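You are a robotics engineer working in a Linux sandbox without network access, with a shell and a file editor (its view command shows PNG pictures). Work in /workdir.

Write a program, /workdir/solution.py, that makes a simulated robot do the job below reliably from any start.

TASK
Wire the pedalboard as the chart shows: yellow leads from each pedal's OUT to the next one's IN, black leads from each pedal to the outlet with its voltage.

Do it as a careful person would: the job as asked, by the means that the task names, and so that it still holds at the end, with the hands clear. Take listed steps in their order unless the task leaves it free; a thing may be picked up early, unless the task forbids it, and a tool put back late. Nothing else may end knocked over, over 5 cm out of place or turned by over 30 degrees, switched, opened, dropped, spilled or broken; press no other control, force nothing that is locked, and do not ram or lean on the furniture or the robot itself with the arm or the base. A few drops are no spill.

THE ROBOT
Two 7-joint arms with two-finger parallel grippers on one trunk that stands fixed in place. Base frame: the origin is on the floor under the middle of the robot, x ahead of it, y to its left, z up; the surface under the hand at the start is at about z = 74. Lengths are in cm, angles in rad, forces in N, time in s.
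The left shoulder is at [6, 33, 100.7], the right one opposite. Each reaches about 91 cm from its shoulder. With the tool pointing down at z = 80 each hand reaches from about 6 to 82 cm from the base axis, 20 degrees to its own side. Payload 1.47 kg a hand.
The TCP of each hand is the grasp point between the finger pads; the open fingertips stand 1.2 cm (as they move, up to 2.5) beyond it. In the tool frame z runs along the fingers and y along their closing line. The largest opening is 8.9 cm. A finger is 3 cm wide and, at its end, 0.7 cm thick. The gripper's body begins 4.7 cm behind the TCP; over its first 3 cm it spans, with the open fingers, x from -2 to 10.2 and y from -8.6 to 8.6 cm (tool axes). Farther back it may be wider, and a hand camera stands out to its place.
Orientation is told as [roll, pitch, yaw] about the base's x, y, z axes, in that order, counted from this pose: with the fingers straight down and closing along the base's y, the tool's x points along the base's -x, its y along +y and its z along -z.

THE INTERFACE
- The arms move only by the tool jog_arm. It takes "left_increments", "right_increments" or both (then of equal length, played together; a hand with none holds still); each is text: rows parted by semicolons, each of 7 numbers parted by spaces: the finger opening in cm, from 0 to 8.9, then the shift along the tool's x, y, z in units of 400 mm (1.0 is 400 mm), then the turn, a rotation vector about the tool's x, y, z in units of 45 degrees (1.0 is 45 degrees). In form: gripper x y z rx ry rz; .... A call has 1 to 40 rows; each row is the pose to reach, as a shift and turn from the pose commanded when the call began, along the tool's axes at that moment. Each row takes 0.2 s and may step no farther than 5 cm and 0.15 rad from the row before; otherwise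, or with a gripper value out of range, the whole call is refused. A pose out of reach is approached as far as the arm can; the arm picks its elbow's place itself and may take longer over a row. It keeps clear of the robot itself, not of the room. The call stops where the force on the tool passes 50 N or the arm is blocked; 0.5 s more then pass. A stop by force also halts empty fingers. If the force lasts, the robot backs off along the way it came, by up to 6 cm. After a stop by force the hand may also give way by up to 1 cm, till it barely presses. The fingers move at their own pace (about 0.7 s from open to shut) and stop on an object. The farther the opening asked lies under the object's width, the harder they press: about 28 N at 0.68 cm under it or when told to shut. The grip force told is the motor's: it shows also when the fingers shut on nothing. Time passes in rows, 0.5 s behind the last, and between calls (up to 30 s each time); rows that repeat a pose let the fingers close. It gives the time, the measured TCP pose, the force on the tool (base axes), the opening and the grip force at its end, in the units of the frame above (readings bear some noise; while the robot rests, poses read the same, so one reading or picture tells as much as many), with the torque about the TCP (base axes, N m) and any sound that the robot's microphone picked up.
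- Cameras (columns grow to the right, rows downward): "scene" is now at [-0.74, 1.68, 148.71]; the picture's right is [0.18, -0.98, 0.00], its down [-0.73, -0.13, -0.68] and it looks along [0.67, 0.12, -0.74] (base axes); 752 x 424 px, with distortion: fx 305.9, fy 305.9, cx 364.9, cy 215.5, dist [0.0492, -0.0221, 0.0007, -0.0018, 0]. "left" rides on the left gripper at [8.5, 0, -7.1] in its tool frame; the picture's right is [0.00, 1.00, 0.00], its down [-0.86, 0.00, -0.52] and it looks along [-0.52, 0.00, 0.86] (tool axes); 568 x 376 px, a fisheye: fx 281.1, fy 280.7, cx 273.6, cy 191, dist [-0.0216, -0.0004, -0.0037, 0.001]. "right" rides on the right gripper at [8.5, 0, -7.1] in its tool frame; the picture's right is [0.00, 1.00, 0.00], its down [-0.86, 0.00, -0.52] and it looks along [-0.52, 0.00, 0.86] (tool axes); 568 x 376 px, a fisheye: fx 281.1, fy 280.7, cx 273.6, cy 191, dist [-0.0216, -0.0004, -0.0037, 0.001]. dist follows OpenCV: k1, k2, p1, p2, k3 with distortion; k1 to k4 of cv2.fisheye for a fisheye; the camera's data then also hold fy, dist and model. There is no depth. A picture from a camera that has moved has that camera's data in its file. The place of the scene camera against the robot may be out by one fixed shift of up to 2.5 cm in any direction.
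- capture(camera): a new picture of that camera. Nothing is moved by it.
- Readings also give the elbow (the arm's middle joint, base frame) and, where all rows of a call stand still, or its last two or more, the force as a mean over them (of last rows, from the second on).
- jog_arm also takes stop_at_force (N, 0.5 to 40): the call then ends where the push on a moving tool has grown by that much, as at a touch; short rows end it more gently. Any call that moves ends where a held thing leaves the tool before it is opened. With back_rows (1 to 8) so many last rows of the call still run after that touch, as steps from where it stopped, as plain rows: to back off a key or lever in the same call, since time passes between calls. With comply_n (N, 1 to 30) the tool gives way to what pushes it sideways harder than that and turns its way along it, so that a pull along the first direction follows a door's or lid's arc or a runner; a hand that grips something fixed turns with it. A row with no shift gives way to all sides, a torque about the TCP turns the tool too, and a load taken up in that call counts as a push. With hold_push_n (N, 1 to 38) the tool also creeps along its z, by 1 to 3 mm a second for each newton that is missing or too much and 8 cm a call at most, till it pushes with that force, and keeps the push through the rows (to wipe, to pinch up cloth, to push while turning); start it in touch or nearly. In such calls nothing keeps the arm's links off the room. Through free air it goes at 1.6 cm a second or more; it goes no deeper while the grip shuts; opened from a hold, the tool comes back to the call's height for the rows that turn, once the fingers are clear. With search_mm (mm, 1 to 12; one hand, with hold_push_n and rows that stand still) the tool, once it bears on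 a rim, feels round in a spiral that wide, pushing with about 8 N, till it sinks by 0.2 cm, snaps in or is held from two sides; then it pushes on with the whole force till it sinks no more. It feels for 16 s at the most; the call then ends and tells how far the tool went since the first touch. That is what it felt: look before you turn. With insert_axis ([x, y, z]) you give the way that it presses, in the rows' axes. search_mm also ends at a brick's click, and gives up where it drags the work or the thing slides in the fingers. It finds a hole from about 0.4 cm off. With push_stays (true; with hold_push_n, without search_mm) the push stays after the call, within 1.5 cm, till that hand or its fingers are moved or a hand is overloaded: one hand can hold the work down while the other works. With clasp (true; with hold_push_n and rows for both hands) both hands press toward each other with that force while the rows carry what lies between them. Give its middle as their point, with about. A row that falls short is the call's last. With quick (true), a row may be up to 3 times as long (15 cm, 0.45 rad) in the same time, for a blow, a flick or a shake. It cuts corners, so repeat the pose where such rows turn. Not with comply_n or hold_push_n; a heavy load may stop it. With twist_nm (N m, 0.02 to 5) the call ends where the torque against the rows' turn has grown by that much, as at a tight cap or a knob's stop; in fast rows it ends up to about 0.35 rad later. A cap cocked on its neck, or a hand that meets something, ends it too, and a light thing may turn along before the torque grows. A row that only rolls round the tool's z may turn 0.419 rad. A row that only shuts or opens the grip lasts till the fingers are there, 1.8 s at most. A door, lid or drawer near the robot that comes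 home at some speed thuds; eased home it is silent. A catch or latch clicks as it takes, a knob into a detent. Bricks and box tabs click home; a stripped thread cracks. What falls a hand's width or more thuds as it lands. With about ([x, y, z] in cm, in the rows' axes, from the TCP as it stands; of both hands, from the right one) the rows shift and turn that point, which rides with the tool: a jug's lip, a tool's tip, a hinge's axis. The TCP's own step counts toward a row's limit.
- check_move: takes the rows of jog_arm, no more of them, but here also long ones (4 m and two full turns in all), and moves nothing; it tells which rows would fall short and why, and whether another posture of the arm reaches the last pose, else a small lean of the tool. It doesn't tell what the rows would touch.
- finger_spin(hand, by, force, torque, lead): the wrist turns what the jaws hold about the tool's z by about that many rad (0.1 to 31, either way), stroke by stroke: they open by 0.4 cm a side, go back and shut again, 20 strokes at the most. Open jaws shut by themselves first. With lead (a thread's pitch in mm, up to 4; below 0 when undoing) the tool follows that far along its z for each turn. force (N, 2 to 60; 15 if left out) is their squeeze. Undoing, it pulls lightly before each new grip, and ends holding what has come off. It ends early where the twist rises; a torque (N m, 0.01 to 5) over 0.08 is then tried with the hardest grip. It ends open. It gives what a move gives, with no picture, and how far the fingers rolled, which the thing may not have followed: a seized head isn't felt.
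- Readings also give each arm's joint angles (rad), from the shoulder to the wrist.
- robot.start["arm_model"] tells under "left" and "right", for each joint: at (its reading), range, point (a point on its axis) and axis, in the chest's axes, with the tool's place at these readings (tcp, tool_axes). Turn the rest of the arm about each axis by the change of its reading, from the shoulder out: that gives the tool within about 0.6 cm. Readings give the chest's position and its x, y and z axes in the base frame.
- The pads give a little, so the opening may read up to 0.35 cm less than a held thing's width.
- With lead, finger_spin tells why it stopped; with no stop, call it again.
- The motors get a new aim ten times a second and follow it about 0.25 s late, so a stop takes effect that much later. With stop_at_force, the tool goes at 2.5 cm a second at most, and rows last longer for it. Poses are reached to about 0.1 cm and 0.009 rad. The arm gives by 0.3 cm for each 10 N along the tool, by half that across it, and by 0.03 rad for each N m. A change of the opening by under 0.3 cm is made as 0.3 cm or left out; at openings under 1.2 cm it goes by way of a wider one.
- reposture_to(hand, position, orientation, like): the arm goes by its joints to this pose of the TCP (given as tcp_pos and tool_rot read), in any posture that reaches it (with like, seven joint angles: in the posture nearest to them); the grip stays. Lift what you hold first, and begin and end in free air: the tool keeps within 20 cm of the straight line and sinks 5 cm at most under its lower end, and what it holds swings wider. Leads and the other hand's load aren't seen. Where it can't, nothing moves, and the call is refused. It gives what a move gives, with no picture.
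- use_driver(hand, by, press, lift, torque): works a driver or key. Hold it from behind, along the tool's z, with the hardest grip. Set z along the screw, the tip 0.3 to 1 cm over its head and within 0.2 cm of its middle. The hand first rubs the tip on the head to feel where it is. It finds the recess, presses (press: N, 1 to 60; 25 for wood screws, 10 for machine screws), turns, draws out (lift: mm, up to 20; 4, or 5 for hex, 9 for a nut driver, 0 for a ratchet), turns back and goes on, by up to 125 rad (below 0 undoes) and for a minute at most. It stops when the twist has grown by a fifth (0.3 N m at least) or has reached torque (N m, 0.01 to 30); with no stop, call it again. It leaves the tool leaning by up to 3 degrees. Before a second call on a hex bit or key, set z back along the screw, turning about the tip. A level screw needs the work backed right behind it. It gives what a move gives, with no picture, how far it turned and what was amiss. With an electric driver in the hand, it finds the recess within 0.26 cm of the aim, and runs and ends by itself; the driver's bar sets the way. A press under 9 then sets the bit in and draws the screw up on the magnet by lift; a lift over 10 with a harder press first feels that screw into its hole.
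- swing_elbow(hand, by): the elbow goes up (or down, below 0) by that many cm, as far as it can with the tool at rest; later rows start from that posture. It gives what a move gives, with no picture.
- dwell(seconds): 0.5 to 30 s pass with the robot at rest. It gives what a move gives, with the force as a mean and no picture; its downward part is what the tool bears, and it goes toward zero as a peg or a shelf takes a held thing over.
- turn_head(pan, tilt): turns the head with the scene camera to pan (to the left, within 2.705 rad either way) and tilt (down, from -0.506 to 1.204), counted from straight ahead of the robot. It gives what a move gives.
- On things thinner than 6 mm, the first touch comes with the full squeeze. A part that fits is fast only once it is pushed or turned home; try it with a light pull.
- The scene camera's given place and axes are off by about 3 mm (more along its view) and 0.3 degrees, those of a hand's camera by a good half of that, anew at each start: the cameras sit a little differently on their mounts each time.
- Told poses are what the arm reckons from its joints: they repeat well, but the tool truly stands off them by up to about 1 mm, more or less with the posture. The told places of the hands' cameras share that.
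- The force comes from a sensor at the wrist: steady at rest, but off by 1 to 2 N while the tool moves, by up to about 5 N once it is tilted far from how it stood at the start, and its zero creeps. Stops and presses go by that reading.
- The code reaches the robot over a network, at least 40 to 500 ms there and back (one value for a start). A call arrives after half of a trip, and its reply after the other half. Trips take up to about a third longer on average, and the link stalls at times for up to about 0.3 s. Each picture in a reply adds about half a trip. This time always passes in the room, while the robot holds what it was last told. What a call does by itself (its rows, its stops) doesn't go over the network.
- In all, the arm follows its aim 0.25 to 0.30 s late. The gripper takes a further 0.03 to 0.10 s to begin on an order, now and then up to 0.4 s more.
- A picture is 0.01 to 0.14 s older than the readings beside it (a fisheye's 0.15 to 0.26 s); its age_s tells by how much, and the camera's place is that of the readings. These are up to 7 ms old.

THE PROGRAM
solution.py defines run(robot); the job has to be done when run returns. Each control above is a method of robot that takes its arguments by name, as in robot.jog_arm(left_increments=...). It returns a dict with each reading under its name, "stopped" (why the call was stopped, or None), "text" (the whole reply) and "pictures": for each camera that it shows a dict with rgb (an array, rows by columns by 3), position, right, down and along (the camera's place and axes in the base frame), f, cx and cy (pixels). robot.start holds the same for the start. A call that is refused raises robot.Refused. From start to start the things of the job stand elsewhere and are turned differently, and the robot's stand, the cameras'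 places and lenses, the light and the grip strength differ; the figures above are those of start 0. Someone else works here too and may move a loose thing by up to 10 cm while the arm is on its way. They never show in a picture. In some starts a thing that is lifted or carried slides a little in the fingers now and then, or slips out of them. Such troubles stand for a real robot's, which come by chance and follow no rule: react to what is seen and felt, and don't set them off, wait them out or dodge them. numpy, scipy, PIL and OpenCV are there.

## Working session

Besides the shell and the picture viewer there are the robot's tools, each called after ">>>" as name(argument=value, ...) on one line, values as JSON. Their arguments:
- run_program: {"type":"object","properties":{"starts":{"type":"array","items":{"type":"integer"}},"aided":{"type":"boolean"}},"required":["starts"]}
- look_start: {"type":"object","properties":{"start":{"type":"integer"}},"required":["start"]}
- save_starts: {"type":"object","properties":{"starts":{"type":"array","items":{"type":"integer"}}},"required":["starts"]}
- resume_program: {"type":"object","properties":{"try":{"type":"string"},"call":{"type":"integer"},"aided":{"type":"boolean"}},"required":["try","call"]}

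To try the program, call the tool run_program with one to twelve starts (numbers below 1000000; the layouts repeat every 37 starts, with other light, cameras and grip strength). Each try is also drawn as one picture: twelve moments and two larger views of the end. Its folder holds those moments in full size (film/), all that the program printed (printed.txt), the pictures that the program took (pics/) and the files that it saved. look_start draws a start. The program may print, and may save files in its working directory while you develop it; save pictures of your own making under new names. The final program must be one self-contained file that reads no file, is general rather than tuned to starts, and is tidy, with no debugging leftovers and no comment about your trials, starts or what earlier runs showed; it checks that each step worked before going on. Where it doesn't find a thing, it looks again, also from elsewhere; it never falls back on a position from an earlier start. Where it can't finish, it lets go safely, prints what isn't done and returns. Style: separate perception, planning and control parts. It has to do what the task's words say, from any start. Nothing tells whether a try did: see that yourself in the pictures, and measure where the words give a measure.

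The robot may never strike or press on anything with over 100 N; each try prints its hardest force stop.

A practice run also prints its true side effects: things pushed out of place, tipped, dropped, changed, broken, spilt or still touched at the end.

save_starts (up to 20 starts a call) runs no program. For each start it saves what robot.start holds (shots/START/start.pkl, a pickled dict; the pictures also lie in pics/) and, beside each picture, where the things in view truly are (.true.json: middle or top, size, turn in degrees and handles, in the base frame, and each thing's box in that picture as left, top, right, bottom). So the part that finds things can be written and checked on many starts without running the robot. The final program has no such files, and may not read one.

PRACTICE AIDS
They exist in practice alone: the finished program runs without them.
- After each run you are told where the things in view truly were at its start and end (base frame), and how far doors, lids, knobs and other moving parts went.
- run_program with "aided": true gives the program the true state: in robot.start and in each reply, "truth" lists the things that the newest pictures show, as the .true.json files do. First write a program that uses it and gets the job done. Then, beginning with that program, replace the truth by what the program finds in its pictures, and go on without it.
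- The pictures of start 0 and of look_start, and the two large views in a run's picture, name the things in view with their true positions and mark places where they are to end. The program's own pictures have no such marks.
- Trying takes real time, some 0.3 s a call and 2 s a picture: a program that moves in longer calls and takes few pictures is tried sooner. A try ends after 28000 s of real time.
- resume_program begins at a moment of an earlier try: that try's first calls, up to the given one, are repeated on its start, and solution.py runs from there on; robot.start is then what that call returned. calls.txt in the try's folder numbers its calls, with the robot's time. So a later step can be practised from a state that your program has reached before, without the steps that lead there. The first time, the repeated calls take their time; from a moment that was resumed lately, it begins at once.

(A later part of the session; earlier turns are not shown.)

```bash
cd /workdir; wc -l src/*.py; cat src/50_job.py
```

```text
  176 src/00_head.py
  161 src/10_view.py
  216 src/20_table.py
   70 src/25_hand.py
  426 src/30_plan.py
  198 src/40_control.py
  589 src/50_job.py
 1836 total
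# --------------------------------------------------------------------- the job

FIRM_PUSHES, LIGHT_PUSHES = (36.0, 42.0, 46.0), (28.0,)


class Job:
    """Wires the chart lead by lead: one hand takes a plug to its socket while the other holds the board down."""
    ROUNDS, TRIES = 3, 16

    def __init__(self, robot):
        self.sounds = set()
        self.arms = {hand: Arm(robot, hand, self.sounds) for hand in HANDS}
        self.parked = set()
        self.board = self.table = None
        self.order = {link: link.place for link in CHART}
        self.taken, self.snapped = set(), set()
        self.bystanders = {link: [] for link in CHART}
        self.mate_sides = {}
        self.misses, self.tugs, self.landings = [], [], []

    # ---- moving about

    def go(self, arm, pose):
        """Bring this empty hand to a pose above the table, with the other one out of the way."""
        self.park(self.other(arm))
        self.parked.discard(arm.hand)
        arm.withdraw()
        above = within_reach(arm.shoulder, pose.risen(max(pose.at[2] - TABLE_Z, TRAVEL_RISE)))
        return arm.travel(above)

    def park(self, arm):
        if arm.hand not in self.parked:
            arm.withdraw()
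            arm.travel(Pose(arm.shoulder + [30.0, 19.0 * arm.side, 3.0], 0.5 * arm.side, 0.2))
            self.parked.add(arm.hand)

    def other(self, arm):
        return self.arms[HANDS[1 - HANDS.index(arm.hand)]]

    def nearest_arm(self, point):
        return min(self.arms.values(), key=lambda arm: np.linalg.norm(point - arm.shoulder))

    # ---- looking

    def look_from(self, pose):
        """The nearer arm, and its view from this pose."""
        arm = self.nearest_arm(pose.at)
        self.go(arm, pose)
        pose = within_reach(arm.shoulder, pose)
        if arm.opening < WIDE or not arm.is_at(pose):
            arm.move(pose, pose, opening=WIDE)
        return arm, arm.look()

    def find_board(self):
        looks = []
        for x, y in ((52, 30), (52, -15), (62, 8), (42, 8), (60, 45), (60, -35)):
            looks.append(self.look_from(Pose(np.array([x, y, TABLE_Z + 26.0]), 0.0, 0.55)))
            rough = spot_board([view for _, view in looks]) if len(looks) > 1 else None
            if rough and any([self.track_board(*look, guess=rough, within=3.0) for look in looks]):
                return True
        return False

    def track_board(self, arm, view, guess=None, within=1.3):
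        """Take the board's pose from this arm's view, if it shows it this near to where it was thought to be."""
        guess = guess or self.board
        fit, v = fit_board(view, guess), guess.local(view.position)[1]
        if not fit or np.linalg.norm(fit[0].point(0, v) - guess.point(0, v)) > within:
            log('BOARD None', fit)  #DEV
            return False
        log('BOARD', np.array([fit[0].x, fit[0].y, 100 * fit[0].heading]), fit[1])  #DEV
        self.board = fit[0]
        arm.setbacks.append(fit[1])
        return True

    def survey(self, kind, u, v):
        """A map of the table for this kind of lead from above this place; a board that has moved is found anew."""
        _, view = self.look_from(Pose(self.board.point(u, v, 25.5), self.board.heading, 0.33))
        if shows_moved(view, self.board):
            log('MOVED')  #DEV
            self.find_board()
        self.table = TableMap(view, self.board)
        for link in CHART:
            if link.kind is kind and self.taken >= set(link.sockets):
                self.table.mark_finished(link)
        return self.table

    def loose_plugs(self, table, kind):
        """The plugs in the view that are not the seated ones."""
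        seated = table.view.flatten(np.reshape([table.board.point(u, SOCKETS[socket], SOCKET_RISE)
                                                for socket in self.taken for u in (-1.3, -2.6)], (-1, 3)), table.Z)
        return [plug for plug in table.plugs(kind)
                if np.all(np.linalg.norm(seated - plug.middle, axis=1) > (1.2 if plug.score > 0.85 else 2.0))]

    def best_grasp(self, table, plug, socket):
        grasps = [plan_grasp(table, plug, socket, arm, self.taken) for arm in self.arms.values()]
        grasps = [grasp for grasp in grasps if grasp]
        for grasp in grasps:
            grasp.cost += 0.004 * np.linalg.norm(plug.middle - self.arms[grasp.hand].shoulder) + self.missed(plug)
        return min(grasps, key=lambda grasp: grasp.cost, default=None)

    def missed(self, plug):
        return sum(plug.is_like(miss) for miss in self.misses)

    # ---- one lead

    def wire(self, link):
        """Seat both ends of one lead; a lead whose second end keeps failing is drawn out and begun anew."""
        failures = searches = 0
        for _ in range(self.TRIES):
            if 'pop' in self.sounds:
                self.secure(link)
            empty = [socket for socket in link.sockets if socket not in self.taken]
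            log('LINK', link.sockets, 'attempt', _, 'empty', empty); log_state(self)  #DEV
            if not empty or searches == 2:
                return
            anchor = next(iter(set(link.sockets) - set(empty)), None)
            if not anchor:
                searches += not self.first_end(link)
            elif failures < 7:
                failures += 1 if self.second_end(link, anchor, empty[0]) else 2
            else:
                failures = 0
                self.begin_anew(link, anchor)

    def first_end(self, link):
        """Work toward seating one plug of a loose lead of the right kind; False if none is to be seen."""
        place, side, tables = self.order[link], np.sign(link.place) or 1, []
        spots = [(-21, place), (-21, place + 16), (-21, place - 16)] if link.kind is PATCH else [(-13, place)]
        for u, v in spots + [(-4, 35 * side), (-22, 26 * side), (-20, 0), (-13, -30 * side), (-4, -35 * side)]:
            table = self.survey(link.kind, u, v)
            tables.append(table)
            plugs = [plug for plug in self.loose_plugs(table, link.kind) if plug.score > 0.65]
            choices = [self.rate_first(table, link, plug, plugs) for plug in plugs if plug.range < 48]
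            choices = sorted(filter(None, choices), key=lambda choice: choice[0])
            if choices:
                break
        else:
            if any(self.fetch_stray(table, link.kind) for table in tables):
                return True
            self.find_board()
            return False
        _, plug, twin, grasp, hoist = choices[0]
        log('FIRST', len(plugs), np.array(table.board.local(plug.middle)), plug.heading, 'twin', twin and np.array(table.board.local(twin.middle)), 'cost', choices[0][0], grasp and (grasp.hand, grasp.socket, grasp.crowding, grasp.direct), [round(float(c[0]), 1) for c in choices])  #DEV
        self.bystanders[link] = [other for other in plugs if other not in (plug, twin)]
        if not grasp or self.missed(plug) > 1:
            path, _ = table.follow(link.kind, plug.tail, plug.heading + np.pi)
            cord = Cord(link.kind, path, STUB + 0.5 * np.arange(len(path)), plug)
            self.misses.append(plug)
            if self.tug(table, cord, shifted_lays(table, cord)) or not grasp:
                return True
        self.place(grasp, None, hoist, plan_draw(table, plug))
        return True

    def fetch_stray(self, table, kind):
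        """Drag a lead whose plugs are hidden onto bare table, by either end in turn; False if this view shows none."""
        path = find_stray(table, kind)
        if path is None:
            return False
        cord = Cord(kind, path[::(-1) ** len(self.tugs)], 2 * STUB + 0.5 * np.arange(len(path)))
        return self.tug(table, cord, trailed_lays(cord))

    def rate_first(self, table, link, plug, plugs):
        """The cost of beginning the link with this plug; with it the plug, its twin, the grasp and whether to hoist.

        Of the power leads, the one nearest the board goes first, before finished cords cover it. Of two that are
        hooked into each other, the one whose bend is caught goes first, hoisted by its free leg.
        A lead lies in a U. If the turn to its socket opens the U, the twin stays on the bare table;
        if it closes it, the twin swings round toward the board.
        """
        twin = find_twin(table, plug, plugs)
        unfinished = any(len(self.taken & set(other.sockets)) == 1 for other in CHART if other.kind is link.kind)
        if unfinished and not twin:
            return None
        twin_side = np.sign((twin.middle - plug.middle) @ ahead(plug.heading + np.pi / 2)) if twin else 0.0
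        socket = link.sockets[1] if link.kind is PATCH and twin_side > 0 else link.sockets[0]
        grasp = self.best_grasp(table, plug, socket)
        ends = [plug, twin] if twin else [plug]
        hoist = not twin or runs_under_board(table, ends)
        u, v = table.board.local(np.mean([end.middle for end in ends], axis=0))
        if link.kind is PATCH:
            cost = 0.3 * abs(v - self.order[link]) + 1.0 * hoist
        else:
            others = [other for other in plugs if other not in ends and other.score > 0.75]
            crossed = np.concatenate([crossings(end, others) for end in ends])
            hoist |= u > -6 or np.linalg.norm(plug.middle - table.board.socket(socket)) < 20 or crossed.size > 0
            cost = 0.2 * abs(v) + 6.0 * ramp(-v * np.sign(link.place), 0, 15)
            cost += 6.0 * np.any(crossed < -3) + 1.5 * (crossings(plug, others).size > 0)
        cost += 2.0 * (not twin) + 3.0 * ramp(plug.score, 0.85, 0.65)
        if grasp:
            closing = ramp(twin_side * (table.board.heading - grasp.pose.heading), 0.3, 1.2)
            cost += grasp.cost + 2.0 * closing * (not hoist)
        else:
            pinches = [tug for arm in self.arms.values() for tug in plug_pinches(table, plug, arm, self.taken)]
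            cost += min([8.0] + [tug.cost for tug in pinches]) + (3.0 if link.kind is PATCH else 0.4)
            cost += self.missed(plug)
        return cost, plug, twin, grasp, hoist

    def second_end(self, link, anchor, socket):
        """Work toward seating the other plug of the lead in the anchor socket; False if there is no way to."""
        table, path, plug = self.find_mate(link, anchor)
        kind, tail = link.kind, table.board.tail(anchor)
        grasp = plug and self.best_grasp(table, plug, socket)
        log('  grasp', grasp and (grasp.hand, grasp.crowding, grasp.direct, grasp.cost))  #DEV
        if not grasp or self.missed(plug) > (grasp.crowding < 2 * CROWDED):
            arcs = np.linspace(0, kind.cord, len(path)) if plug else 0.5 * np.arange(len(path))
            cord = Cord(kind, path, kind.cord + STUB - arcs, plug, tail)
            overhangs = not plug and not is_on_top(table, path[-1] + 2 * (path[-1] - path[-2]))
            if overhangs and self.tug(table, cord, trailed_lays(cord)):
                return True
            if self.tug(table, cord, swung_lays(table.board, cord)):
                return True
        if grasp:
            self.place(grasp, tail, False)
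        return bool(grasp)

    def find_mate(self, link, anchor):
        """Look for the other end of the seated lead: gives a view, the cord's path in it, and the plug or None."""
        kind, v, guesses, ties = link.kind, SOCKETS[anchor], [], {}
        side = self.mate_sides.get(anchor, np.sign(v))
        for u, shift in ((-20, 3 if kind is PATCH else 11), (-12, 16), (-23, -10), (-26, 8)):
            table = self.survey(kind, u, v + side * shift)
            plugs = self.loose_plugs(table, kind)
            doubt, path, plug = rate_mates(table, kind, anchor, plugs, self.bystanders[link], ties)
            guesses.append((doubt, table, path, plug))
            if doubt <= 0:
                break
        if min(guess[0] for guess in guesses) > 36:
            self.find_board()
        return min(guesses, key=lambda guess: guess[0])[1:]

    # ---- one plug

    def place(self, grasp, tether, hoist, draw=0.0):
        """Pick the plug up and seat it; tether is where its cord's other end is fast, if it is."""
        arm = self.arms[grasp.hand]
        held = self.pick(arm, grasp)
        if not held:
            self.misses.append(grasp.plug)
            arm.withdraw()
            return
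        self.lift(arm, held, draw)
        if grasp.direct:
            self.deliver(arm, held, grasp.socket, tether, hoist)
        else:
            self.set_down(arm, held, grasp.socket, tether)

    def deliver(self, arm, held, socket, tether, hoist):
        """Take the held plug to its socket and seat it; else lay it down and see whether the board has moved."""
        if self.carry(arm, held, socket, tether, hoist):
            view = arm.look()
            seen = self.check_hold(arm, held, view)
            if not seen:
                arm.let_go(held.kind)
                return
            if self.track_board(arm, view) and self.insert(arm, with_droop(view, seen), socket):
                return
        self.set_down(arm, held, socket, tether)
        self.find_board()

    def pick(self, arm, grasp):
        """Look again from just above the plug, then take it; gives the hold, or None."""
        self.go(arm, grasp.pose)
        if not arm.move(grasp.pose.risen(HOVER_RISE), opening=2.8):
            return None
        table = TableMap(arm.look(), self.board)
        plug = table.find_again(grasp.plug)
        close = plug and plan_grasp(table, plug, grasp.socket, arm, self.taken)
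        log('HOVER', [] if not plug else (plug.shoulder - grasp.plug.shoulder, round(plug.heading - grasp.plug.heading, 2), round(plug.score, 2)), close and (close.crowding, close.opening, close.pose.tilt))  #DEV
        if not close:
            return None
        run, crowding = plan_run_in(table, close, arm, self.taken)
        if not self.missed(grasp.plug) and (crowding > CROWDED or shows_moved(table.view, self.board)):
            return None
        pose = replace(close.pose, heading=grasp.pose.heading + wrap(close.pose.heading - grasp.pose.heading))
        if not arm.come_round(pose, close.opening, run):
            return None
        arm.grip(0.0)
        shoulder = (plug.shoulder - arm.pose.at) @ arm.axes
        held = Held(plug.kind, np.array([shoulder[0], arm.camera_bias, shoulder[2]]), arm.pose.tilt)
        held = self.check_hold(arm, held, arm.look())
        if not held or not 1.72 < held.shoulder[0] < 3.0:
            arm.let_go(plug.kind)
            return None
        return held

    @staticmethod
    def check_hold(arm, held, view):
        """The hold as this view of the hand's camera shows it, or None if the plug is not in the fingers."""
        seen = abs(arm.gap - 2 * held.kind.radius) < 0.25 and measure_held(view, held)
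        log('HOLD', arm.gap, held.shoulder, np.array(seen))  #DEV
        if not seen:
            return None
        arm.sightings.append(held.shoulder[1] + seen[1])
        shoulder = held.shoulder + seen[0] * held.way
        shoulder[1] = arm.camera_bias
        return Held(held.kind, shoulder, held.tilt)

    def lift(self, arm, held, draw):
        """Draw the held plug so far pin first and raise it; if its pin is under something, back it out instead."""
        start = arm.pose.moved(0.3 * UP)
        tip = start.at + start.axes @ (held.shoulder + held.kind.pin * held.way)
        for shift in (draw if self.board.distance(tip) > 1.0 else -BACK_OUT, -BACK_OUT):
            low = start.moved(shift * ahead(start.heading))
            if shift and is_free(low, arm.gap, self.board, arm, self.taken):
                log('SLIDE', shift)  #DEV
                arm.move(start, low, step=0.5, stop_at_force=8.0)
            if arm.move(arm.pose.risen(CARRY_RISE + 1.5), step=0.5, stop_at_force=5.0):
                break

    def carry(self, arm, held, socket, tether, hoist):
        """Take the held plug to just before and above its socket, ready to stop if the cord snags."""
        board, start = self.board, arm.pose
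        u, goal = board.local(start.at)[0], SOCKETS[socket]
        before = held.pose_for(board.point(-held.kind.pin - 2.6, goal, CARRY_RISE), board.heading)
        log('CARRY hoist', hoist)  #DEV
        if hoist:
            return self.hoist(arm, held.kind) and self.lay_out(arm, held.kind, socket, before)
        path = [start.risen(before.at[2] - TABLE_Z)]
        if u > -7:
            path.append(path[0].moved(-(u + 8) * ahead(board.heading)))
        if tether is None:
            path.append(held.pose_for(board.point(-11, goal, CARRY_RISE), board.heading))
        return arm.move(*path, before, step=0.5, stop_at_force=5.0 if tether is not None else 8.0)

    def hoist(self, arm, kind):
        """Lift the held lead until it hangs free, hauling it this way and that if it catches; False if it stays so."""
        lift = plan_lift(self.board, kind, arm.shoulder, arm.pose)
        arm.move(*lift, step=0.5, stop_at_force=4.0)
        for haul in plan_hauls(self.board, kind, arm.shoulder, lift[0]):
            if not arm.stopped:
                break
            log('HAUL')  #DEV
            arm.move(*haul, step=0.5, stop_at_force=8.0)
            if not arm.stopped:
                arm.move(replace(lift[-1], heading=self.board.heading), step=0.5, stop_at_force=6.0)
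        return not arm.stopped

    def lay_out(self, arm, kind, socket, before):
        """Bring the hanging lead down to this pose, leaving its other plug on bare table."""
        landing = plan_landing(self.table, kind, socket, arm.shoulder, self.landings)
        log('LANDING', np.array(self.board.local(landing)))  #DEV
        self.landings.append(landing)
        self.mate_sides[socket] = np.sign(self.board.local(landing)[1] - SOCKETS[socket])
        over, *arc = laying_arc(kind, arm.shoulder, landing, before)
        arm.move(over, over, over, over, step=0.5, stop_at_force=8.0)
        return arm.move(*arc, step=0.5, stop_at_force=8.0)

    def insert(self, arm, held, socket):
        """Seat the held plug while the other hand holds the board down; False if it is still in the fingers."""
        self.sounds.discard('snap')
        entered = self.steady(self.other(arm), socket) and self.enter(arm, held, socket)
        if entered:
            self.taken.add(socket)
            self.seat(arm, held, socket, FIRM_PUSHES)
            arm.let_go(held.kind)
        self.park(self.other(arm))
        return entered

    def steady(self, helper, socket):
        self.parked.discard(helper.hand)
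        for pose in plan_steadying(self.board, socket, helper.shoulder)[:2]:
            log('STEADY', np.array(self.board.local(pose.at)), pose.heading, pose.tilt)  #DEV
            helper.withdraw()
            helper.travel(within_reach(helper.shoulder, pose.risen(TRAVEL_RISE)))
            if helper.touch_down(pose):
                return True
        return False

    def push(self, arm, home, kind, force):
        """Push the plug toward home with the board held down, unless it has snapped in already."""
        helper = self.other(arm)
        if 'snap' not in self.sounds:
            helper.press_down(-ahead(home.heading))
            arm.push_home(home, kind.pin, force)
            helper.relax()
        log('INSERT', self.sounds, 'off', arm.pose.at - home.at, 'tilt', arm.pose.tilt - home.tilt, 'yaw', arm.pose.heading - home.heading)  #DEV

    def enter(self, arm, held, socket):
        """Push the pin into the socket, feeling round for its mouth if need be; else come away and give False."""
        board, pin = self.board, held.kind.pin
        inward, home = ahead(board.heading), held.pose_for(board.socket(socket), board.heading)
        near = home.moved(-(pin + 0.6) * inward)
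        arm.move(near.risen(arm.pose.at[2] - TABLE_Z), step=2.0)
        for search in (0, 4, 8):
            arm.move(near, step=0.5, stop_at_force=8.0)
            if not arm.is_at(near):
                break
            arm.settle(near)
            arm.move(home.moved(-0.4 * pin * inward), step=0.2, stop_at_force=7.0)
            if search:
                arm.jog([arm.pose] * 3, hold_push_n=9, search_mm=search, insert_axis=held.way.tolist(),
                        about=(held.shoulder + pin * held.way).tolist())
                if np.linalg.norm(np.cross(arm.pose.at - home.at, inward)) > 0.1 * search + 0.5:
                    break
            self.push(arm, home, held.kind, 32.0)
            if 'snap' in self.sounds or (home.at - arm.pose.at) @ inward < pin - 0.35:
                return True
            arm.move(arm.pose.moved(-0.8 * inward), step=0.5)
        clear = arm.pose.moved(((near.at - arm.pose.at) @ inward - 0.8) * inward)
        arm.move(clear, clear.moved(4.0 * UP), step=1.5)
        return False

    def seat(self, arm, held, socket, forces):
        """Until the entered plug has snapped in, look again, grip it anew and push with the next of these forces."""
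        kind, helper = held.kind, self.other(arm)
        held = hold_for(kind, min(held.tilt, 0.25), GRIP_BACK - 0.2, arm.camera_bias)
        for force in forces:
            if 'snap' in self.sounds:
                break
            arm.grip(2 * kind.radius + 0.7)
            if not self.track_board(arm, arm.look(), within=3.0):
                self.track_board(helper, helper.look(), within=3.0)
            home = held.pose_for(self.board.socket(socket), self.board.heading)
            arm.move(home.moved(-0.6 * ahead(home.heading)), step=1.0)
            arm.rest = arm.read('force')
            arm.grip(0.0)
            if arm.gap < kind.radius:
                self.taken.discard(socket)
                return
            self.push(arm, home, kind, force)
        if 'snap' in self.sounds:
            self.snapped.add(socket)

    def set_down(self, arm, held, socket, tether):
        """Lay the held plug on bare table, where a hand that reaches its socket can take it anew."""
        board = self.board
        shoulders = [arm.shoulder, self.nearest_arm(board.socket(socket)).shoulder]
        spot = plan_set_down(self.table, arm.pose.at, shoulders, tether is not None and (tether, held.kind.cord - 7))
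        log('SETDOWN', np.array(board.local(spot)))  #DEV
        pose = held.pose_for(spot + 1.3 * ahead(board.heading) + held.kind.radius * UP, board.heading)
        height = CARRY_RISE + FINGER_REACH
        arm.move(arm.pose.risen(height), pose.risen(height), step=0.5, stop_at_force=8.0)
        arm.lower(arm.pose.risen(pose.at[2] - TABLE_Z + 0.1), 5.0)
        arm.let_go(held.kind)

    def tug(self, table, cord, lays):
        """Bring a plug that can't be taken where it lies onto bare table; False if there is no way."""
        def cost(tug):
            return tug.cost + sum(1.5 * (np.linalg.norm(tug.pinch.at - old.pinch.at) < 2.5)
                                  + 1.5 * (np.linalg.norm(tug.goal.at - old.goal.at) < 4.0) for old in self.tugs)

        tug = min((tug for arm in self.arms.values() for tug in plan_tugs(table, cord, lays, arm, self.taken)),
                  key=cost, default=None)
        log('TUG', tug and (tug.hand, np.array(table.board.local(tug.pinch.at)), np.array(table.board.local(tug.goal.at)), tug.pinch.heading, tug.goal.heading, tug.cost, tug.pinch.tilt, 'PLUG' * bool(tug.plug)))  #DEV
        if not tug:
            return False
        self.tugs.append(tug)
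        arm = self.arms[tug.hand]
        self.go(arm, tug.pinch)
        pinch = self.line_up(arm, cord.kind, tug)
        if pinch and arm.lower(pinch.moved(-0.15 * UP), 3.0) < 1.5:
            arm.grip(0.0)
            arm.drag(arm.pose.risen(4.5), tug.goal.risen(4.5), tug.goal.moved(0.4 * UP))
        arm.withdraw()
        return True

    def line_up(self, arm, kind, tug):
        """Move in above the plug or the cord, which may arch over the table; gives the pinch on it, or None."""
        pinch = tug.pinch
        for _ in range(3):
            arm.move(pinch.risen(HOVER_RISE), opening=tug.opening)
            table = TableMap(arm.look(), self.board)
            if tug.plug:
                seen = table.find_again(tug.plug)
                log('  SHIFT', seen and seen.middle - tug.plug.middle)  #DEV
                return seen and pinch.moved(seen.middle - tug.plug.middle)
            shift = table.cord_beside(kind, pinch.risen(kind.cord_radius).at, pinch.heading)
            log('  SHIFT', shift)  #DEV
            if shift is None:
                return None
            pinch = pinch.moved(shift)
            if np.linalg.norm(shift) < 0.8:
                return None if hits_board(pinch, tug.opening, self.board, self.taken) else pinch
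        return None

    # ---- seated plugs

    def reach_for(self, socket, kind):
        """Bring open fingers round the plug in this socket, and the other hand onto the board; gives arm and hold."""
        arm = self.nearest_arm(self.board.socket(socket))
        held = hold_for(kind, 0.1, GRIP_BACK, arm.camera_bias)
        above = held.pose_for(self.board.point(-4.0, SOCKETS[socket], CARRY_RISE + 2.0), self.board.heading)
        self.go(arm, above)
        arm.move(above, opening=2 * kind.radius + 0.9)
        if not self.track_board(arm, arm.look()):
            self.find_board()
        elif self.steady(self.other(arm), socket):
            pose = held.pose_for(self.board.point(-0.2, SOCKETS[socket], SOCKET_RISE), self.board.heading)
            arm.move(pose.risen(arm.pose.at[2] - TABLE_Z))
            if arm.lower(pose) < 0.3:
                return arm, held
        return arm, None

    def reseat(self, socket, kind, forces):
        """Feel for the plug in this socket and push it home again; False if the fingers don't get there."""
        self.sounds.discard('snap')
        arm, held = self.reach_for(socket, kind)
        if held:
            self.seat(arm, held, socket, forces)
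        arm.let_go(kind)
        return bool(held)

    def secure(self, link):
        """After a plug was heard to come loose: see which are left, and push those of this lead home again."""
        self.sounds.clear()
        self.inspect()
        for socket in sorted(self.taken & set(link.sockets)):
            self.reseat(socket, link.kind, FIRM_PUSHES)

    def begin_anew(self, link, anchor):
        """Draw the seated plug out, lift its lead free of whatever holds it, and seat it again."""
        arm, held = self.reach_for(anchor, link.kind)
        helper, inward = self.other(arm), ahead(self.board.heading)
        log('ANEW', anchor, bool(held))  #DEV
        drawn = None
        if held:
            arm.grip(0.0)
            helper.press_down(inward)
            arm.move(arm.pose.moved(-(link.kind.pin + 2.0) * inward), step=0.4)
            helper.relax()
            drawn = self.check_hold(arm, held, arm.look())
            self.sounds.discard('snap')
        if drawn:
            self.sounds.clear()
            self.taken.discard(anchor)
            self.snapped.discard(anchor)
            self.park(helper)
            self.deliver(arm, drawn, anchor, None, True)
            return
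        if held and 'pop' not in self.sounds and self.steady(helper, anchor):
            self.seat(arm, held, anchor, LIGHT_PUSHES)
        arm.let_go(link.kind)

    # ---- the whole board

    def inspect(self):
        """Look down on the row of plugs, and strike off those that neither two views nor the fingers find."""
        for place in (17.0, 0.0, -17.0):
            missing = [(socket, link.kind) for link in CHART for socket in link.sockets
                       if socket in self.taken and abs(SOCKETS[socket] - place) < 8.5]
            for u, rise in ((-6.5, 16.0), (-4.0, 20.0)):
                if missing:
                    arm, view = self.look_from(Pose(self.board.point(u, place, rise), self.board.heading, 0.55))
                    if not self.track_board(arm, view):
                        self.find_board()
                    missing = [plug for plug in missing if not shows_seated(view, self.board, *plug)]
                    log('NOT SEATED', missing) if missing else 0  #DEV
            for socket, kind in missing:
                if not self.reseat(socket, kind, LIGHT_PUSHES):
                    self.taken.discard(socket)

    def left_over(self):
        return [link for link in self.order if not self.taken >= set(link.sockets)]

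    def choose_order(self):
        plugs = self.loose_plugs(self.survey(PATCH, -21, 4), PATCH)
        self.order = plan_order(self.board, [plug for plug in plugs if plug.score > 0.65])
        log('ORDER', len(plugs), [(l.sockets[0], round(float(v))) for l, v in self.order.items()][:3])  #DEV

    def wire_all(self):
        for _ in range(self.ROUNDS):
            for link in self.left_over():
                self.wire(link)
            self.inspect()
            if not self.left_over():
                break
        log('END'); [self.survey(None, -17, v) for v in (12, -12)]  #DEV

    def finish(self):
        """Take the hands away, and tell what is not done."""
        for arm in self.arms.values():
            self.park(arm)
        for link in self.left_over():
            print(f'Not done: the {link.kind.name} lead from {link.sockets[0]} to {link.sockets[1]}.')
        for socket in sorted(self.taken - self.snapped):
            print(f'The plug in {socket} was not heard to snap home.')


def run(robot):
    job = Job(robot)
    try:
        if job.find_board():
            job.choose_order()
            job.wire_all()
        else:
            print('The pedalboard was not found.')
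    except robot.Refused as refusal:
        print(f'Stopped at a refused call: {refusal}')
    job.finish()
```

```bash
cd /workdir; cat src/30_plan.py
```

```text
# -------------------------------------------------------------------- planning

CARRY_RISE, HOVER_RISE, CLEAR_RISE, TRAVEL_RISE = 8.5, 9.5, 12.5, 19.0
LEAST_MARGIN, CROWDED, HANDS_APART = 1.5, 0.07, 16.4
GRIP_BACK, BACK_OUT, HANGING_TILT = 2.2, 4.0, 0.6
HAUL_RISE, HAUL_SWINGS = 9.5, (1.45, 0.3, -0.7, 1.55)


def reach_margin(shoulder, pose):
    """How far the wrist is inside the shell that the arm reaches."""
    fingers = pose.axes[:, 2]
    way = shoulder - (pose.at - 24.7 * fingers)
    span = np.hypot(np.linalg.norm(np.cross(way, fingers)) - 7.6, way @ fingers)
    return min(64.9 - span, span - 12.0)


def reach_cost(shoulder, *poses):
    margin = min(reach_margin(shoulder, pose) for pose in poses)
    return np.inf if margin < LEAST_MARGIN else 0.3 * ramp(margin, 5.0, LEAST_MARGIN)


def within_reach(shoulder, pose):
    """The nearest pose at this height that the arm reaches with ease."""
    outward = ahead(bearing(pose.at - shoulder))
    for shift in sorted(np.arange(-40, 20.0), key=abs):
        if reach_margin(shoulder, pose.moved(shift * outward)) > 2.5:
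            return pose.moved(shift * outward)
    return pose


def unwound(shoulder, at, heading):
    """This heading, with the whole turns that keep the wrist within its range."""
    azimuth = bearing(at - shoulder)
    return azimuth + wrap(heading - azimuth)


def hits_board(pose, opening, board, taken):
    """Whether the gripper at this pose would touch the board, a pedal or a seated plug."""
    half = opening / 2
    outline = [(1.6, half + 0.7, 2.5), (1.6, half + 1.2, 1.8), (1.6, half + 1.3, 0.0), (1.6, half + 1.9, -1.4),
               (1.5, 4.6, -2.6), (1.5, 5.8, -3.8)]
    parts = [box_corners((-x, 0, x), np.linspace(-y, y, 7), (z,)) for x, y, z in outline]
    parts.append(box_corners(np.linspace(-3.0, 10.2, 8), np.linspace(-7, 7, 9), (-4.7,)))
    points = pose.at + np.concatenate(parts) @ pose.axes.T
    (u, v), rise, spare = board.local(points), points[:, 2] - TABLE_Z, 0.5
    over = board.distance(points) < spare + 0.3
    hit = (over & (rise < PEDAL_RISE + spare)) | (over & (u > 2.0) & (rise < KNOB_RISE + spare))
    for socket in taken:
        hit |= (u > -BARREL - BOOT - spare) & (u < 0) & (abs(v - SOCKETS[socket]) < 1.1) & (rise < SOCKET_RISE + 1.1)
    return hit.any()


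def plan_order(board, plugs):
    """The links in the order of work, each with the place along the board at which to look for its lead.

    The patch leads, whose loose plugs these are, are used from left to right as they lie,
    but a link whose finished loop would cover the next lead waits until that one is used.
    """
    us, vs = board.local(np.reshape([plug.middle for plug in plugs], (-1, 3)))
    places = np.percentile(vs, (100, 50, 0)) if len(plugs) > 4 else [1.3 * link.place for link in PATCH_LINKS]

    def covers(link, place):
        return np.any((us > -16) & (vs < place - 5) & (vs > SOCKETS[link.sockets[1]] - 3.5))

    return dict(sorted(zip(PATCH_LINKS, places), key=lambda pair: covers(*pair))
                + [(link, 30 * np.sign(link.place)) for link in POWER_LINKS])


def plan_steadying(board, socket, shoulder):
    """Poses, best first, at which the hand of this shoulder bears on a bare top while the other works at the socket."""
    poses = []
    for u, v in BARE_TOPS:
        apart, touch = np.sign(shoulder[1]) * (v - SOCKETS[socket]), board.point(u, v, PEDAL_RISE)
        for tilt in np.arange(0.1, 0.9, 0.1) if apart > HANDS_APART else ():
            pose = Pose(touch, bearing(touch - shoulder), tilt)
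            pose = pose.moved(-pose.axes @ [-1.2, 0.0, FINGER_REACH])
            if reach_margin(shoulder, pose.moved(5.0 * UP)) > 3.0:
                poses.append((0.1 * apart + 0.6 * max(18.0 - apart, 0) + 2 * tilt, pose))
                break
    return [pose for _, pose in sorted(poses, key=lambda pair: pair[0])]


@dataclass
class Grasp:
    """One way to take a plug; direct if the same hand can also seat it."""
    hand: str
    plug: Plug
    socket: str
    pose: Pose
    opening: float
    crowding: float
    direct: bool
    cost: float


def hold_for(kind, tilt, back, aside):
    """The hold with the fingertips just off the table and the pads' middle so far back from the shoulder."""
    lift = 0.06 + 1.2 * np.sin(tilt)
    held = Held(kind, np.array([0.0, aside, FINGER_REACH - (kind.radius - lift) / np.cos(tilt)]), tilt)
    held.shoulder = held.shoulder + back * held.way
    return held


def plan_grasp(table, plug, socket, arm, taken):
    """This arm's best way to take the plug for that socket, or None."""
    board, kind, grasps = table.board, plug.kind, []
    heading = unwound(arm.shoulder, plug.middle, plug.heading)
    steadied = 0.0 if plan_steadying(board, socket, arm.shoulder * [1, -1, 1]) else np.inf
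    for tilt, back, (slack, shift) in itertools.product((0.1, 0.25), (GRIP_BACK, 2.5),
                                                        ((1.2, 0.0), (0.8, 0.0), (1.0, 0.2), (1.0, -0.2))):
        held, opening = hold_for(kind, tilt, back, arm.camera_bias), 2 * kind.radius + slack
        aside = shift * ahead(heading + np.pi / 2)
        pose = held.pose_for(plug.shoulder + aside, heading)
        cost = reach_cost(arm.shoulder, pose)
        if np.isinf(cost) or hits_board(pose, opening, board, taken):
            continue
        onward = steadied + reach_cost(arm.shoulder, held.pose_for(board.socket(socket), board.heading))
        crowding = table.crowding(plug.along(-back), heading, kind.radius + 0.4, opening / 2 + 0.85, shift)
        cost += min(onward, 2.5) + 12 * crowding + 2 * tilt + 0.3 * back - 0.2 * slack + 0.2 * abs(shift) - 0.62
        grasps.append(Grasp(arm.hand, plug, socket, pose, opening, crowding, np.isfinite(onward), cost))
    return min(grasps, key=lambda grasp: grasp.cost, default=None)


def plan_run_in(table, grasp, arm, taken):
    """How far ahead of the grasp the fingers are to come down, to slide back from there; and the crowding there.

    From above the plug, a cord that arches over it shows behind it. Sliding fingers push such a cord away.
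    """
    plug, options = grasp.plug, []
    for run in (0.0, 2.4, 3.8):
        landing = grasp.pose.moved(run * ahead(plug.heading))
        if not run or is_free(landing, grasp.opening, table.board, arm, taken):
            under, behind = (table.crowding(plug.along(run - GRIP_BACK - back), plug.heading, plug.kind.radius + 0.4,
                                            grasp.opening / 2 + 0.85, 0.0) for back in (0.0, 2.0))
            under = under if run else grasp.crowding
            options.append((under + 0.5 * behind + 0.012 * run, run, under))
    log('  RUNIN', np.array(options).round(2).tolist())  #DEV
    return min(options)[1:]


def cord_costs(table, plug, plugs):
    """The other plugs that show clearly, each with the cost of following this plug's cord to it."""
    others = [other for other in plugs if other is not plug and other.score > 0.65]
    _, reached = table.follow(plug.kind, plug.tail, plug.heading + np.pi, others)
    return {other: cost for other, (cost, _) in zip(others, reached)}


def find_twin(table, plug, plugs):
    """The other plug of a loose lead: the one its cord runs to, else the one that lies beside it."""
    costs = {other: min(cost, 9 + 2 * abs(np.linalg.norm(other.middle - plug.middle) - 4.0)
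                        + 2 * abs((other.middle - plug.middle) @ ahead(plug.heading))
                        + 4 * abs(wrap(other.heading - plug.heading)))
             for other, cost in cord_costs(table, plug, plugs).items()}
    return min(costs, key=costs.get) if min(costs.values(), default=np.inf) < 16 else None


def without_untouched(table, plugs, bystanders):
    """The plugs and the bystanders, each without the leads that still lie with both ends where they lay."""
    in_place = [plug for plug in plugs if any(plug.is_like(other) for other in bystanders)]
    untouched = [plug for plug in in_place if find_twin(table, plug, in_place)]
    return [[plug for plug in group if not any(plug.is_like(other) for other in untouched)]
            for group in (plugs, bystanders)]


def rate_mates(table, kind, anchor, plugs, bystanders, ties):
    """What one view tells of the other end of the lead in the anchor socket, as (doubt, cord's path, plug or None).

    A plug is the mate if the cord leads to it far better than to any other loose plug. It is the mate too
    if there is one plug more within the cord's reach than the bystanders account for, and it fits best by far.
    The ties gather, over the views, how well each plug's cord leads to another loose plug.
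    """
    tail = table.board.tail(anchor)
    plugs, bystanders = without_untouched(table, plugs, bystanders)
    near, expected = ([plug for plug in group if np.linalg.norm(plug.tail - tail) < kind.cord + 2]
                      for group in (plugs, bystanders))
    shown, reached = table.follow(kind, tail, table.board.heading + np.pi, near)
    ties.update({plug: min([25.0, *cord_costs(table, plug, plugs).values()]) for plug in near})
    merits = [min(tie for other, tie in ties.items() if other.is_like(plug)) - min(cost, 25.0)
              - 10 * any(plug.is_like(other) for other in bystanders) - 10 * ramp(plug.score, 0.75, 0.55)
              for plug, (cost, _) in zip(near, reached)]
    log('  MATES', len(shown) / 2, 'expected', len(expected), [(np.array(table.board.local(p.middle)).round(1).tolist(), round(float(p.heading), 1), round(float(p.score), 2), round(float(c), 1), round(float(m), 1)) for p, (c, _), m in zip(near, reached, merits)])  #DEV
    guesses = [(40 - 0.25 * len(shown), shown, None)]
    if near:
        best, (second, first) = np.argmax(merits), sorted(merits + [-np.inf])[-2:]
        cost, path = reached[best]
        surplus = sum(plug.score > 0.72 for plug in near) > len(expected)
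        if first > 10 and first > second + 4:
            guesses.append((0.0, path, near[best]))
        elif surplus and first > -5 and first > second + 10:
            guesses.append((min(cost, 22) - 14, path if cost < 60 else shown, near[best]))
        elif first > -5 and cost < 22:
            guesses.append((cost + 8, path, None))
    return min(guesses, key=lambda guess: guess[0])


def runs_under_board(table, ends):
    """Whether the cord of these plugs runs under the board, where it may lie round a foot."""
    paths = [table.follow(end.kind, end.tail, end.heading + np.pi)[0] for end in ends]
    paths = [path[:int(2 * ends[0].kind.cord / len(ends))] for path in paths]
    lost = [path[-1] + 3.0 * ahead(bearing(path[-1] - path[-4])) for path in paths if 4 < len(path) < 28]
    return table.board.distance(np.vstack(paths + lost)).min() < 1.0


def crossings(plug, others):
    """For each place where this plug's cord crosses that of another: how much farther from its plug it lies."""
    backs = np.arange(0, 0.42 * plug.kind.cord, 0.5)
    leg, *legs = (end.along(-BARREL - BOOT - backs) for end in [plug, *others])
    meet = np.any([np.linalg.norm(leg[:, None] - other, axis=2) < 0.7 for other in legs], axis=0)
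    return np.subtract.outer(backs, backs)[meet].ravel()


def find_stray(table, kind):
    """The path of a cord as far as it shows outside the finished ones, or None."""
    u, v = table.board.local(table.grid)
    cord = table.yellow if kind is PATCH else table.black * table.dark_line
    outside = ramp(np.maximum(abs(v) - 23, -u - 19), 0, 4) * (table.hidden == 0)
    evidence = cv2.blur(cord, (3, 3)) * outside * (table.room[1] > 1.5) * (u < BOARD_DEPTH)
    if evidence.max() < 0.5:
        return None
    point, headings = table.grid.reshape(-1, 3)[evidence.argmax()], np.radians(np.arange(0, 180, 10))
    lines = point + np.linspace(-1.5, 1.5, 13)[:, None, None] * ahead(headings)
    heading = headings[table.read(cord, lines).mean(0).argmax()]
    halves = [table.follow(kind, point, heading + turn)[0] for turn in (np.pi, 0)]
    back, forth = (half[np.cumsum(table.read(outside, half) == 0) == 0] for half in halves)
    return np.vstack([back[::-1], forth[1:]]) if len(back) + len(forth) > 14 else None


def plan_draw(table, plug):
    """How far a patch lead is to be drawn pin first, to come out from under a power lead that lies across it."""
    path = table.follow(plug.kind, plug.tail, plug.heading + np.pi)[0][:int(2 * plug.kind.cord) - 6]
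    behind, side = (plug.tail - path) @ ahead(plug.heading), ahead(run_of(path) + np.pi / 2)
    black = cv2.dilate(table.black * table.dark_line, disc(7))
    crossed = (behind > 2.0) & np.all([table.read(black, path + out * side) > 0.6 for out in (-1.7, 0, 1.7)], axis=0)
    return behind.max() - behind[crossed].min() + 3.5 if plug.kind is PATCH and crossed.any() else 0.0


def open_ground(table, points):
    """How well a plug could be taken at each of these places: 0 at best, else below."""
    from_leads, from_edge = (table.read(layer, points) for layer in table.room)
    from_board = table.board.distance(points)
    return (np.minimum(from_leads - 3.5, 0) + np.minimum(from_board - 10, 0) * 0.6
            + np.minimum(from_edge - 6, 0) * ramp(from_board, 5, 7))


def spots_before(board):
    return board.point(*box_corners(np.arange(-26, -7.0), np.arange(-42, 43.0), (0,))[:, :2].T)


def plan_set_down(table, near, shoulders, tether=None):
    """A bare spot near this one within reach of all these shoulders, and within a tether (point, length)."""
    spots = spots_before(table.board)
    score = open_ground(table, spots) + 0.5 * open_ground(table, spots + 2.5 * ahead(table.board.heading))
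    score -= 0.05 * np.linalg.norm((spots - near)[:, :2], axis=1)
    for shoulder in shoulders:
        distance = np.linalg.norm((spots - shoulder)[:, :2], axis=1)
        score -= np.maximum(distance - 65, 0) + np.maximum(30 - distance, 0)
    if tether:
        score -= 2 * np.maximum(np.linalg.norm(spots - tether[0], axis=1) - tether[1], 0)
    return spots[score.argmax()]


def plan_lift(board, kind, shoulder, start):
    """The poses that take a held lead out from the board and up over the table until it hangs free."""
    u, v = board.local(start.at)
    up = start.risen(10.0)
    high = replace(start, at=board.point(-18, np.clip(v, -28, 28), kind.cord + 8))
    return [up, within_reach(shoulder, up.moved(-max(u + 17, 0) * ahead(board.heading))), within_reach(shoulder, high)]


def plan_hauls(board, kind, shoulder, start):
    """Ways to draw a lead out flat from round a foot of the board, each with the poses that slacken it first."""
    v, hauls = board.local(start.at)[1], []
    foot = board.point(1.5, FOOT_PLACE * np.sign(v) if abs(v) > 15 else v, HAUL_RISE)
    for swing in HAUL_SWINGS:
        way = board.heading + np.pi - np.sign(v) * swing
        slack, taut = (foot + length * ahead(way) for length in (18.0, kind.cord + 7))
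        heading = unwound(shoulder, taut, way)
        hauls.append([within_reach(shoulder, Pose(at, heading, start.tilt)) for at in (slack, taut)])
    return hauls


def plan_landing(table, kind, socket, shoulder, tried):
    """Where the lower plug of a hanging lead is to touch down: on bare table, a cord's length from the socket."""
    spots, tail = spots_before(table.board), table.board.tail(socket)
    score = np.mean([open_ground(table, spots + share * (tail - spots)) for share in (0.0, 0.15, 0.3)], axis=0)
    score -= 0.5 * abs(np.linalg.norm(spots - tail, axis=1) - (kind.cord - 1))
    score -= 0.3 * abs(table.board.local(spots)[0] + 19)
    score -= 0.3 * np.maximum(np.linalg.norm((spots - shoulder)[:, :2], axis=1) - 62, 0)
    for spot in tried:
        score -= 2.0 * ramp(np.linalg.norm(spots - spot, axis=1), 6, 2)
    return spots[score.argmax()]


def laying_arc(kind, shoulder, landing, goal):
    """The poses that lay a hanging lead out from the landing to the goal, taut, so that it can't fold up."""
    over = Pose(landing + (kind.cord + 8) * UP, goal.heading, HANGING_TILT)
    span = np.linalg.norm((goal.at - landing)[:2])
    arc = [over.toward(goal, share).risen(np.sqrt(max((kind.cord + 6 - 5 * share) ** 2 - (share * span) ** 2, 150)))
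           for share in (0.25, 0.5, 0.75, 0.9)]
    return [within_reach(shoulder, pose) for pose in [over] + arc] + [goal]


@dataclass
class Cord:
    """A cord as one view shows it: its path, with each point's distance along it from the loose plug's middle.

    The plug is None if it doesn't show; the tether is where the other end is fast, if it is.
    """
    kind: Kind
    path: np.ndarray
    leashes: np.ndarray
    plug: Plug = None
    tether: np.ndarray = None

    @property
    def arcs(self):
        """Each point's distance along the cord from its other end."""
        return self.kind.cord + STUB - self.leashes


@dataclass
class Lay:
    """A new way for a cord to lie: the place and the turn for each point of its path, and its plug's place."""
    points: np.ndarray
    turns: np.ndarray
    plug: np.ndarray


def run_of(path):
    """The heading at each point of a path, counting whole turns."""
    return np.unwrap(bearing(np.gradient(ndimage.gaussian_filter1d(path, 1.5, axis=0, mode='nearest'), axis=0)))


def is_on_top(table, point):
    return table.read(table.room[1], point[None])[0] > 0.8


def shifted_lays(table, cord):
    """A loose lead moved as it is, so that its plug comes to other places."""
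    spots = spots_before(table.board)
    apart = np.linalg.norm(spots - cord.plug.middle, axis=1)
    best = np.argsort(0.1 * apart + 9 * (apart < 5) - open_ground(table, spots))[:150:5]
    return [Lay(cord.path + spot - cord.plug.middle, np.zeros(len(cord.path)), spot) for spot in spots[best]]


def trailed_lays(cord):
    """A cord dragged straight off from where it is lost to sight, so that its hidden plug comes after it."""
    end = cord.path[cord.leashes.argmin()]
    return [Lay(end + np.outer(cord.leashes + out, way), np.zeros(len(cord.path)), end + out * way)
            for out in (4.0, 7.0, 11.0) for way in ahead(np.radians(np.arange(0, 360, 15)))]


def swung_lays(board, cord):
    """A lead with one plug seated, led straight out and then round a wide bend, which it keeps by itself."""
    steps, outward = np.arange(0, cord.kind.cord + STUB, 0.5), board.heading + np.pi
    index, run = np.minimum(np.round(2 * cord.arcs).astype(int), len(steps) - 1), run_of(cord.path)
    bent, lays = run - run[0] + wrap(run[0] - outward), []
    for share, side, swing in itertools.product((0.3, 0.45, 0.55), (-1, 1), np.radians(np.arange(50, 131, 20))):
        bend = side * swing * ramp(steps - share * cord.kind.cord, -5, 5)
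        points = cord.tether - SOCKET_RISE * UP + 0.47 * np.cumsum(ahead(outward + bend), axis=0)
        lays.append(Lay(points[index], bend[index] - bent, points[-1]))
    return lays


@dataclass
class Tug:
    """Where to pinch a cord, or else a plug, and where to take it, so that the plug comes to lie on bare table."""
    hand: str
    pinch: Pose
    opening: float
    cost: float
    plug: Plug = None
    goal: Pose = None


def pinch_at(point, heading, tilt=0.0):
    """The pose with the fingertips on the table at this place."""
    tips = Pose(point, heading, tilt).risen(1.2 * abs(np.sin(tilt)))
    return tips.moved(-FINGER_REACH * tips.axes[:, 2])


def is_free(pose, opening, board, arm, taken):
    return (abs(pose.heading - bearing(pose.at - arm.shoulder)) < 3.15
            and np.isfinite(reach_cost(arm.shoulder, pose)) and not hits_board(pose, opening, board, taken))


def cord_pinches(table, cord, arm, taken):
    """This arm's pinches on the cord, each with the index of its point on the path."""
    kind, run, pinches = cord.kind, run_of(cord.path), []
    for k in np.flatnonzero((cord.leashes > 4.5) & (cord.leashes < kind.cord - 8))[::2]:
        point = table.view.flatten(cord.path[k], TABLE_Z + kind.cord_radius)
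        cost = 30 * table.crowding(point, run[k], kind.cord_radius + 0.45, 1.8, 0.0) + 0.2 * cord.leashes[k]
        if is_on_top(table, point):
            pinches += [(Tug(arm.hand, pinch_at(point, heading), 2.2, cost), k)
                        for heading in wrap(run[k]) + np.pi * np.arange(-2, 3)]
    return [(tug, k) for tug, k in pinches if is_free(tug.pinch, tug.opening, table.board, arm, taken)]


def plug_pinches(table, plug, arm, taken):
    """This arm's best pinches on a plug, anywhere on its barrel and with the hand leaning as it has to."""
    opening, pinches = 2 * plug.kind.radius + 1.0, []
    for heading in plug.heading + np.pi * np.arange(-2, 3):
        options = []
        for back, tilt in itertools.product((3.0, 2.2, 1.3, 0.4, -0.4), (0.0, 0.25, -0.25, 0.45)):
            pinch = pinch_at(plug.along(-back), heading, tilt)
            if is_free(pinch, opening, table.board, arm, taken):
                crowding = table.crowding(plug.along(-back), heading, plug.kind.radius + 0.4, opening / 2 + 0.85, 0.0)
                cost = 1.0 + 30 * crowding + abs(tilt) + 0.2 * abs(back - 1.3)
                options.append(Tug(arm.hand, pinch, opening, cost, plug))
        pinches += sorted(options, key=lambda tug: tug.cost)[:2]
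    return pinches


def plan_tugs(table, cord, lays, arm, taken):
    """This arm's tugs on a lead, by its cord or by the plug if that is known, toward one of the lays."""
    grounds, tugs = open_ground(table, np.array([lay.plug for lay in lays])), []
    pinches = cord_pinches(table, cord, arm, taken)
    pinches += [(tug, -1) for tug in plug_pinches(table, cord.plug, arm, taken)] if cord.plug else []
    for (tug, k), (lay, ground) in itertools.product(pinches, zip(lays, grounds)):
        goal = pinch_at(lay.plug if tug.plug else lay.points[k], tug.pinch.heading + lay.turns[k], tug.pinch.tilt)
        turn, travel = abs(lay.turns[k]), np.linalg.norm(goal.at - tug.pinch.at)
        cost = tug.cost - ground + 0.2 * turn + 3 * max(turn - 2.6, 0) + 0.05 * travel * bool(tug.plug)
        slack = cord.tether is None or tug.plug or np.linalg.norm((goal.at - cord.tether)[:2]) < cord.arcs[k]
        if slack and is_on_top(table, goal.at) and is_free(goal, tug.opening, table.board, arm, taken):
            tugs.append(replace(tug, goal=goal, cost=cost + 0.01 * np.linalg.norm(tug.pinch.at - arm.shoulder)))
    return tugs
```

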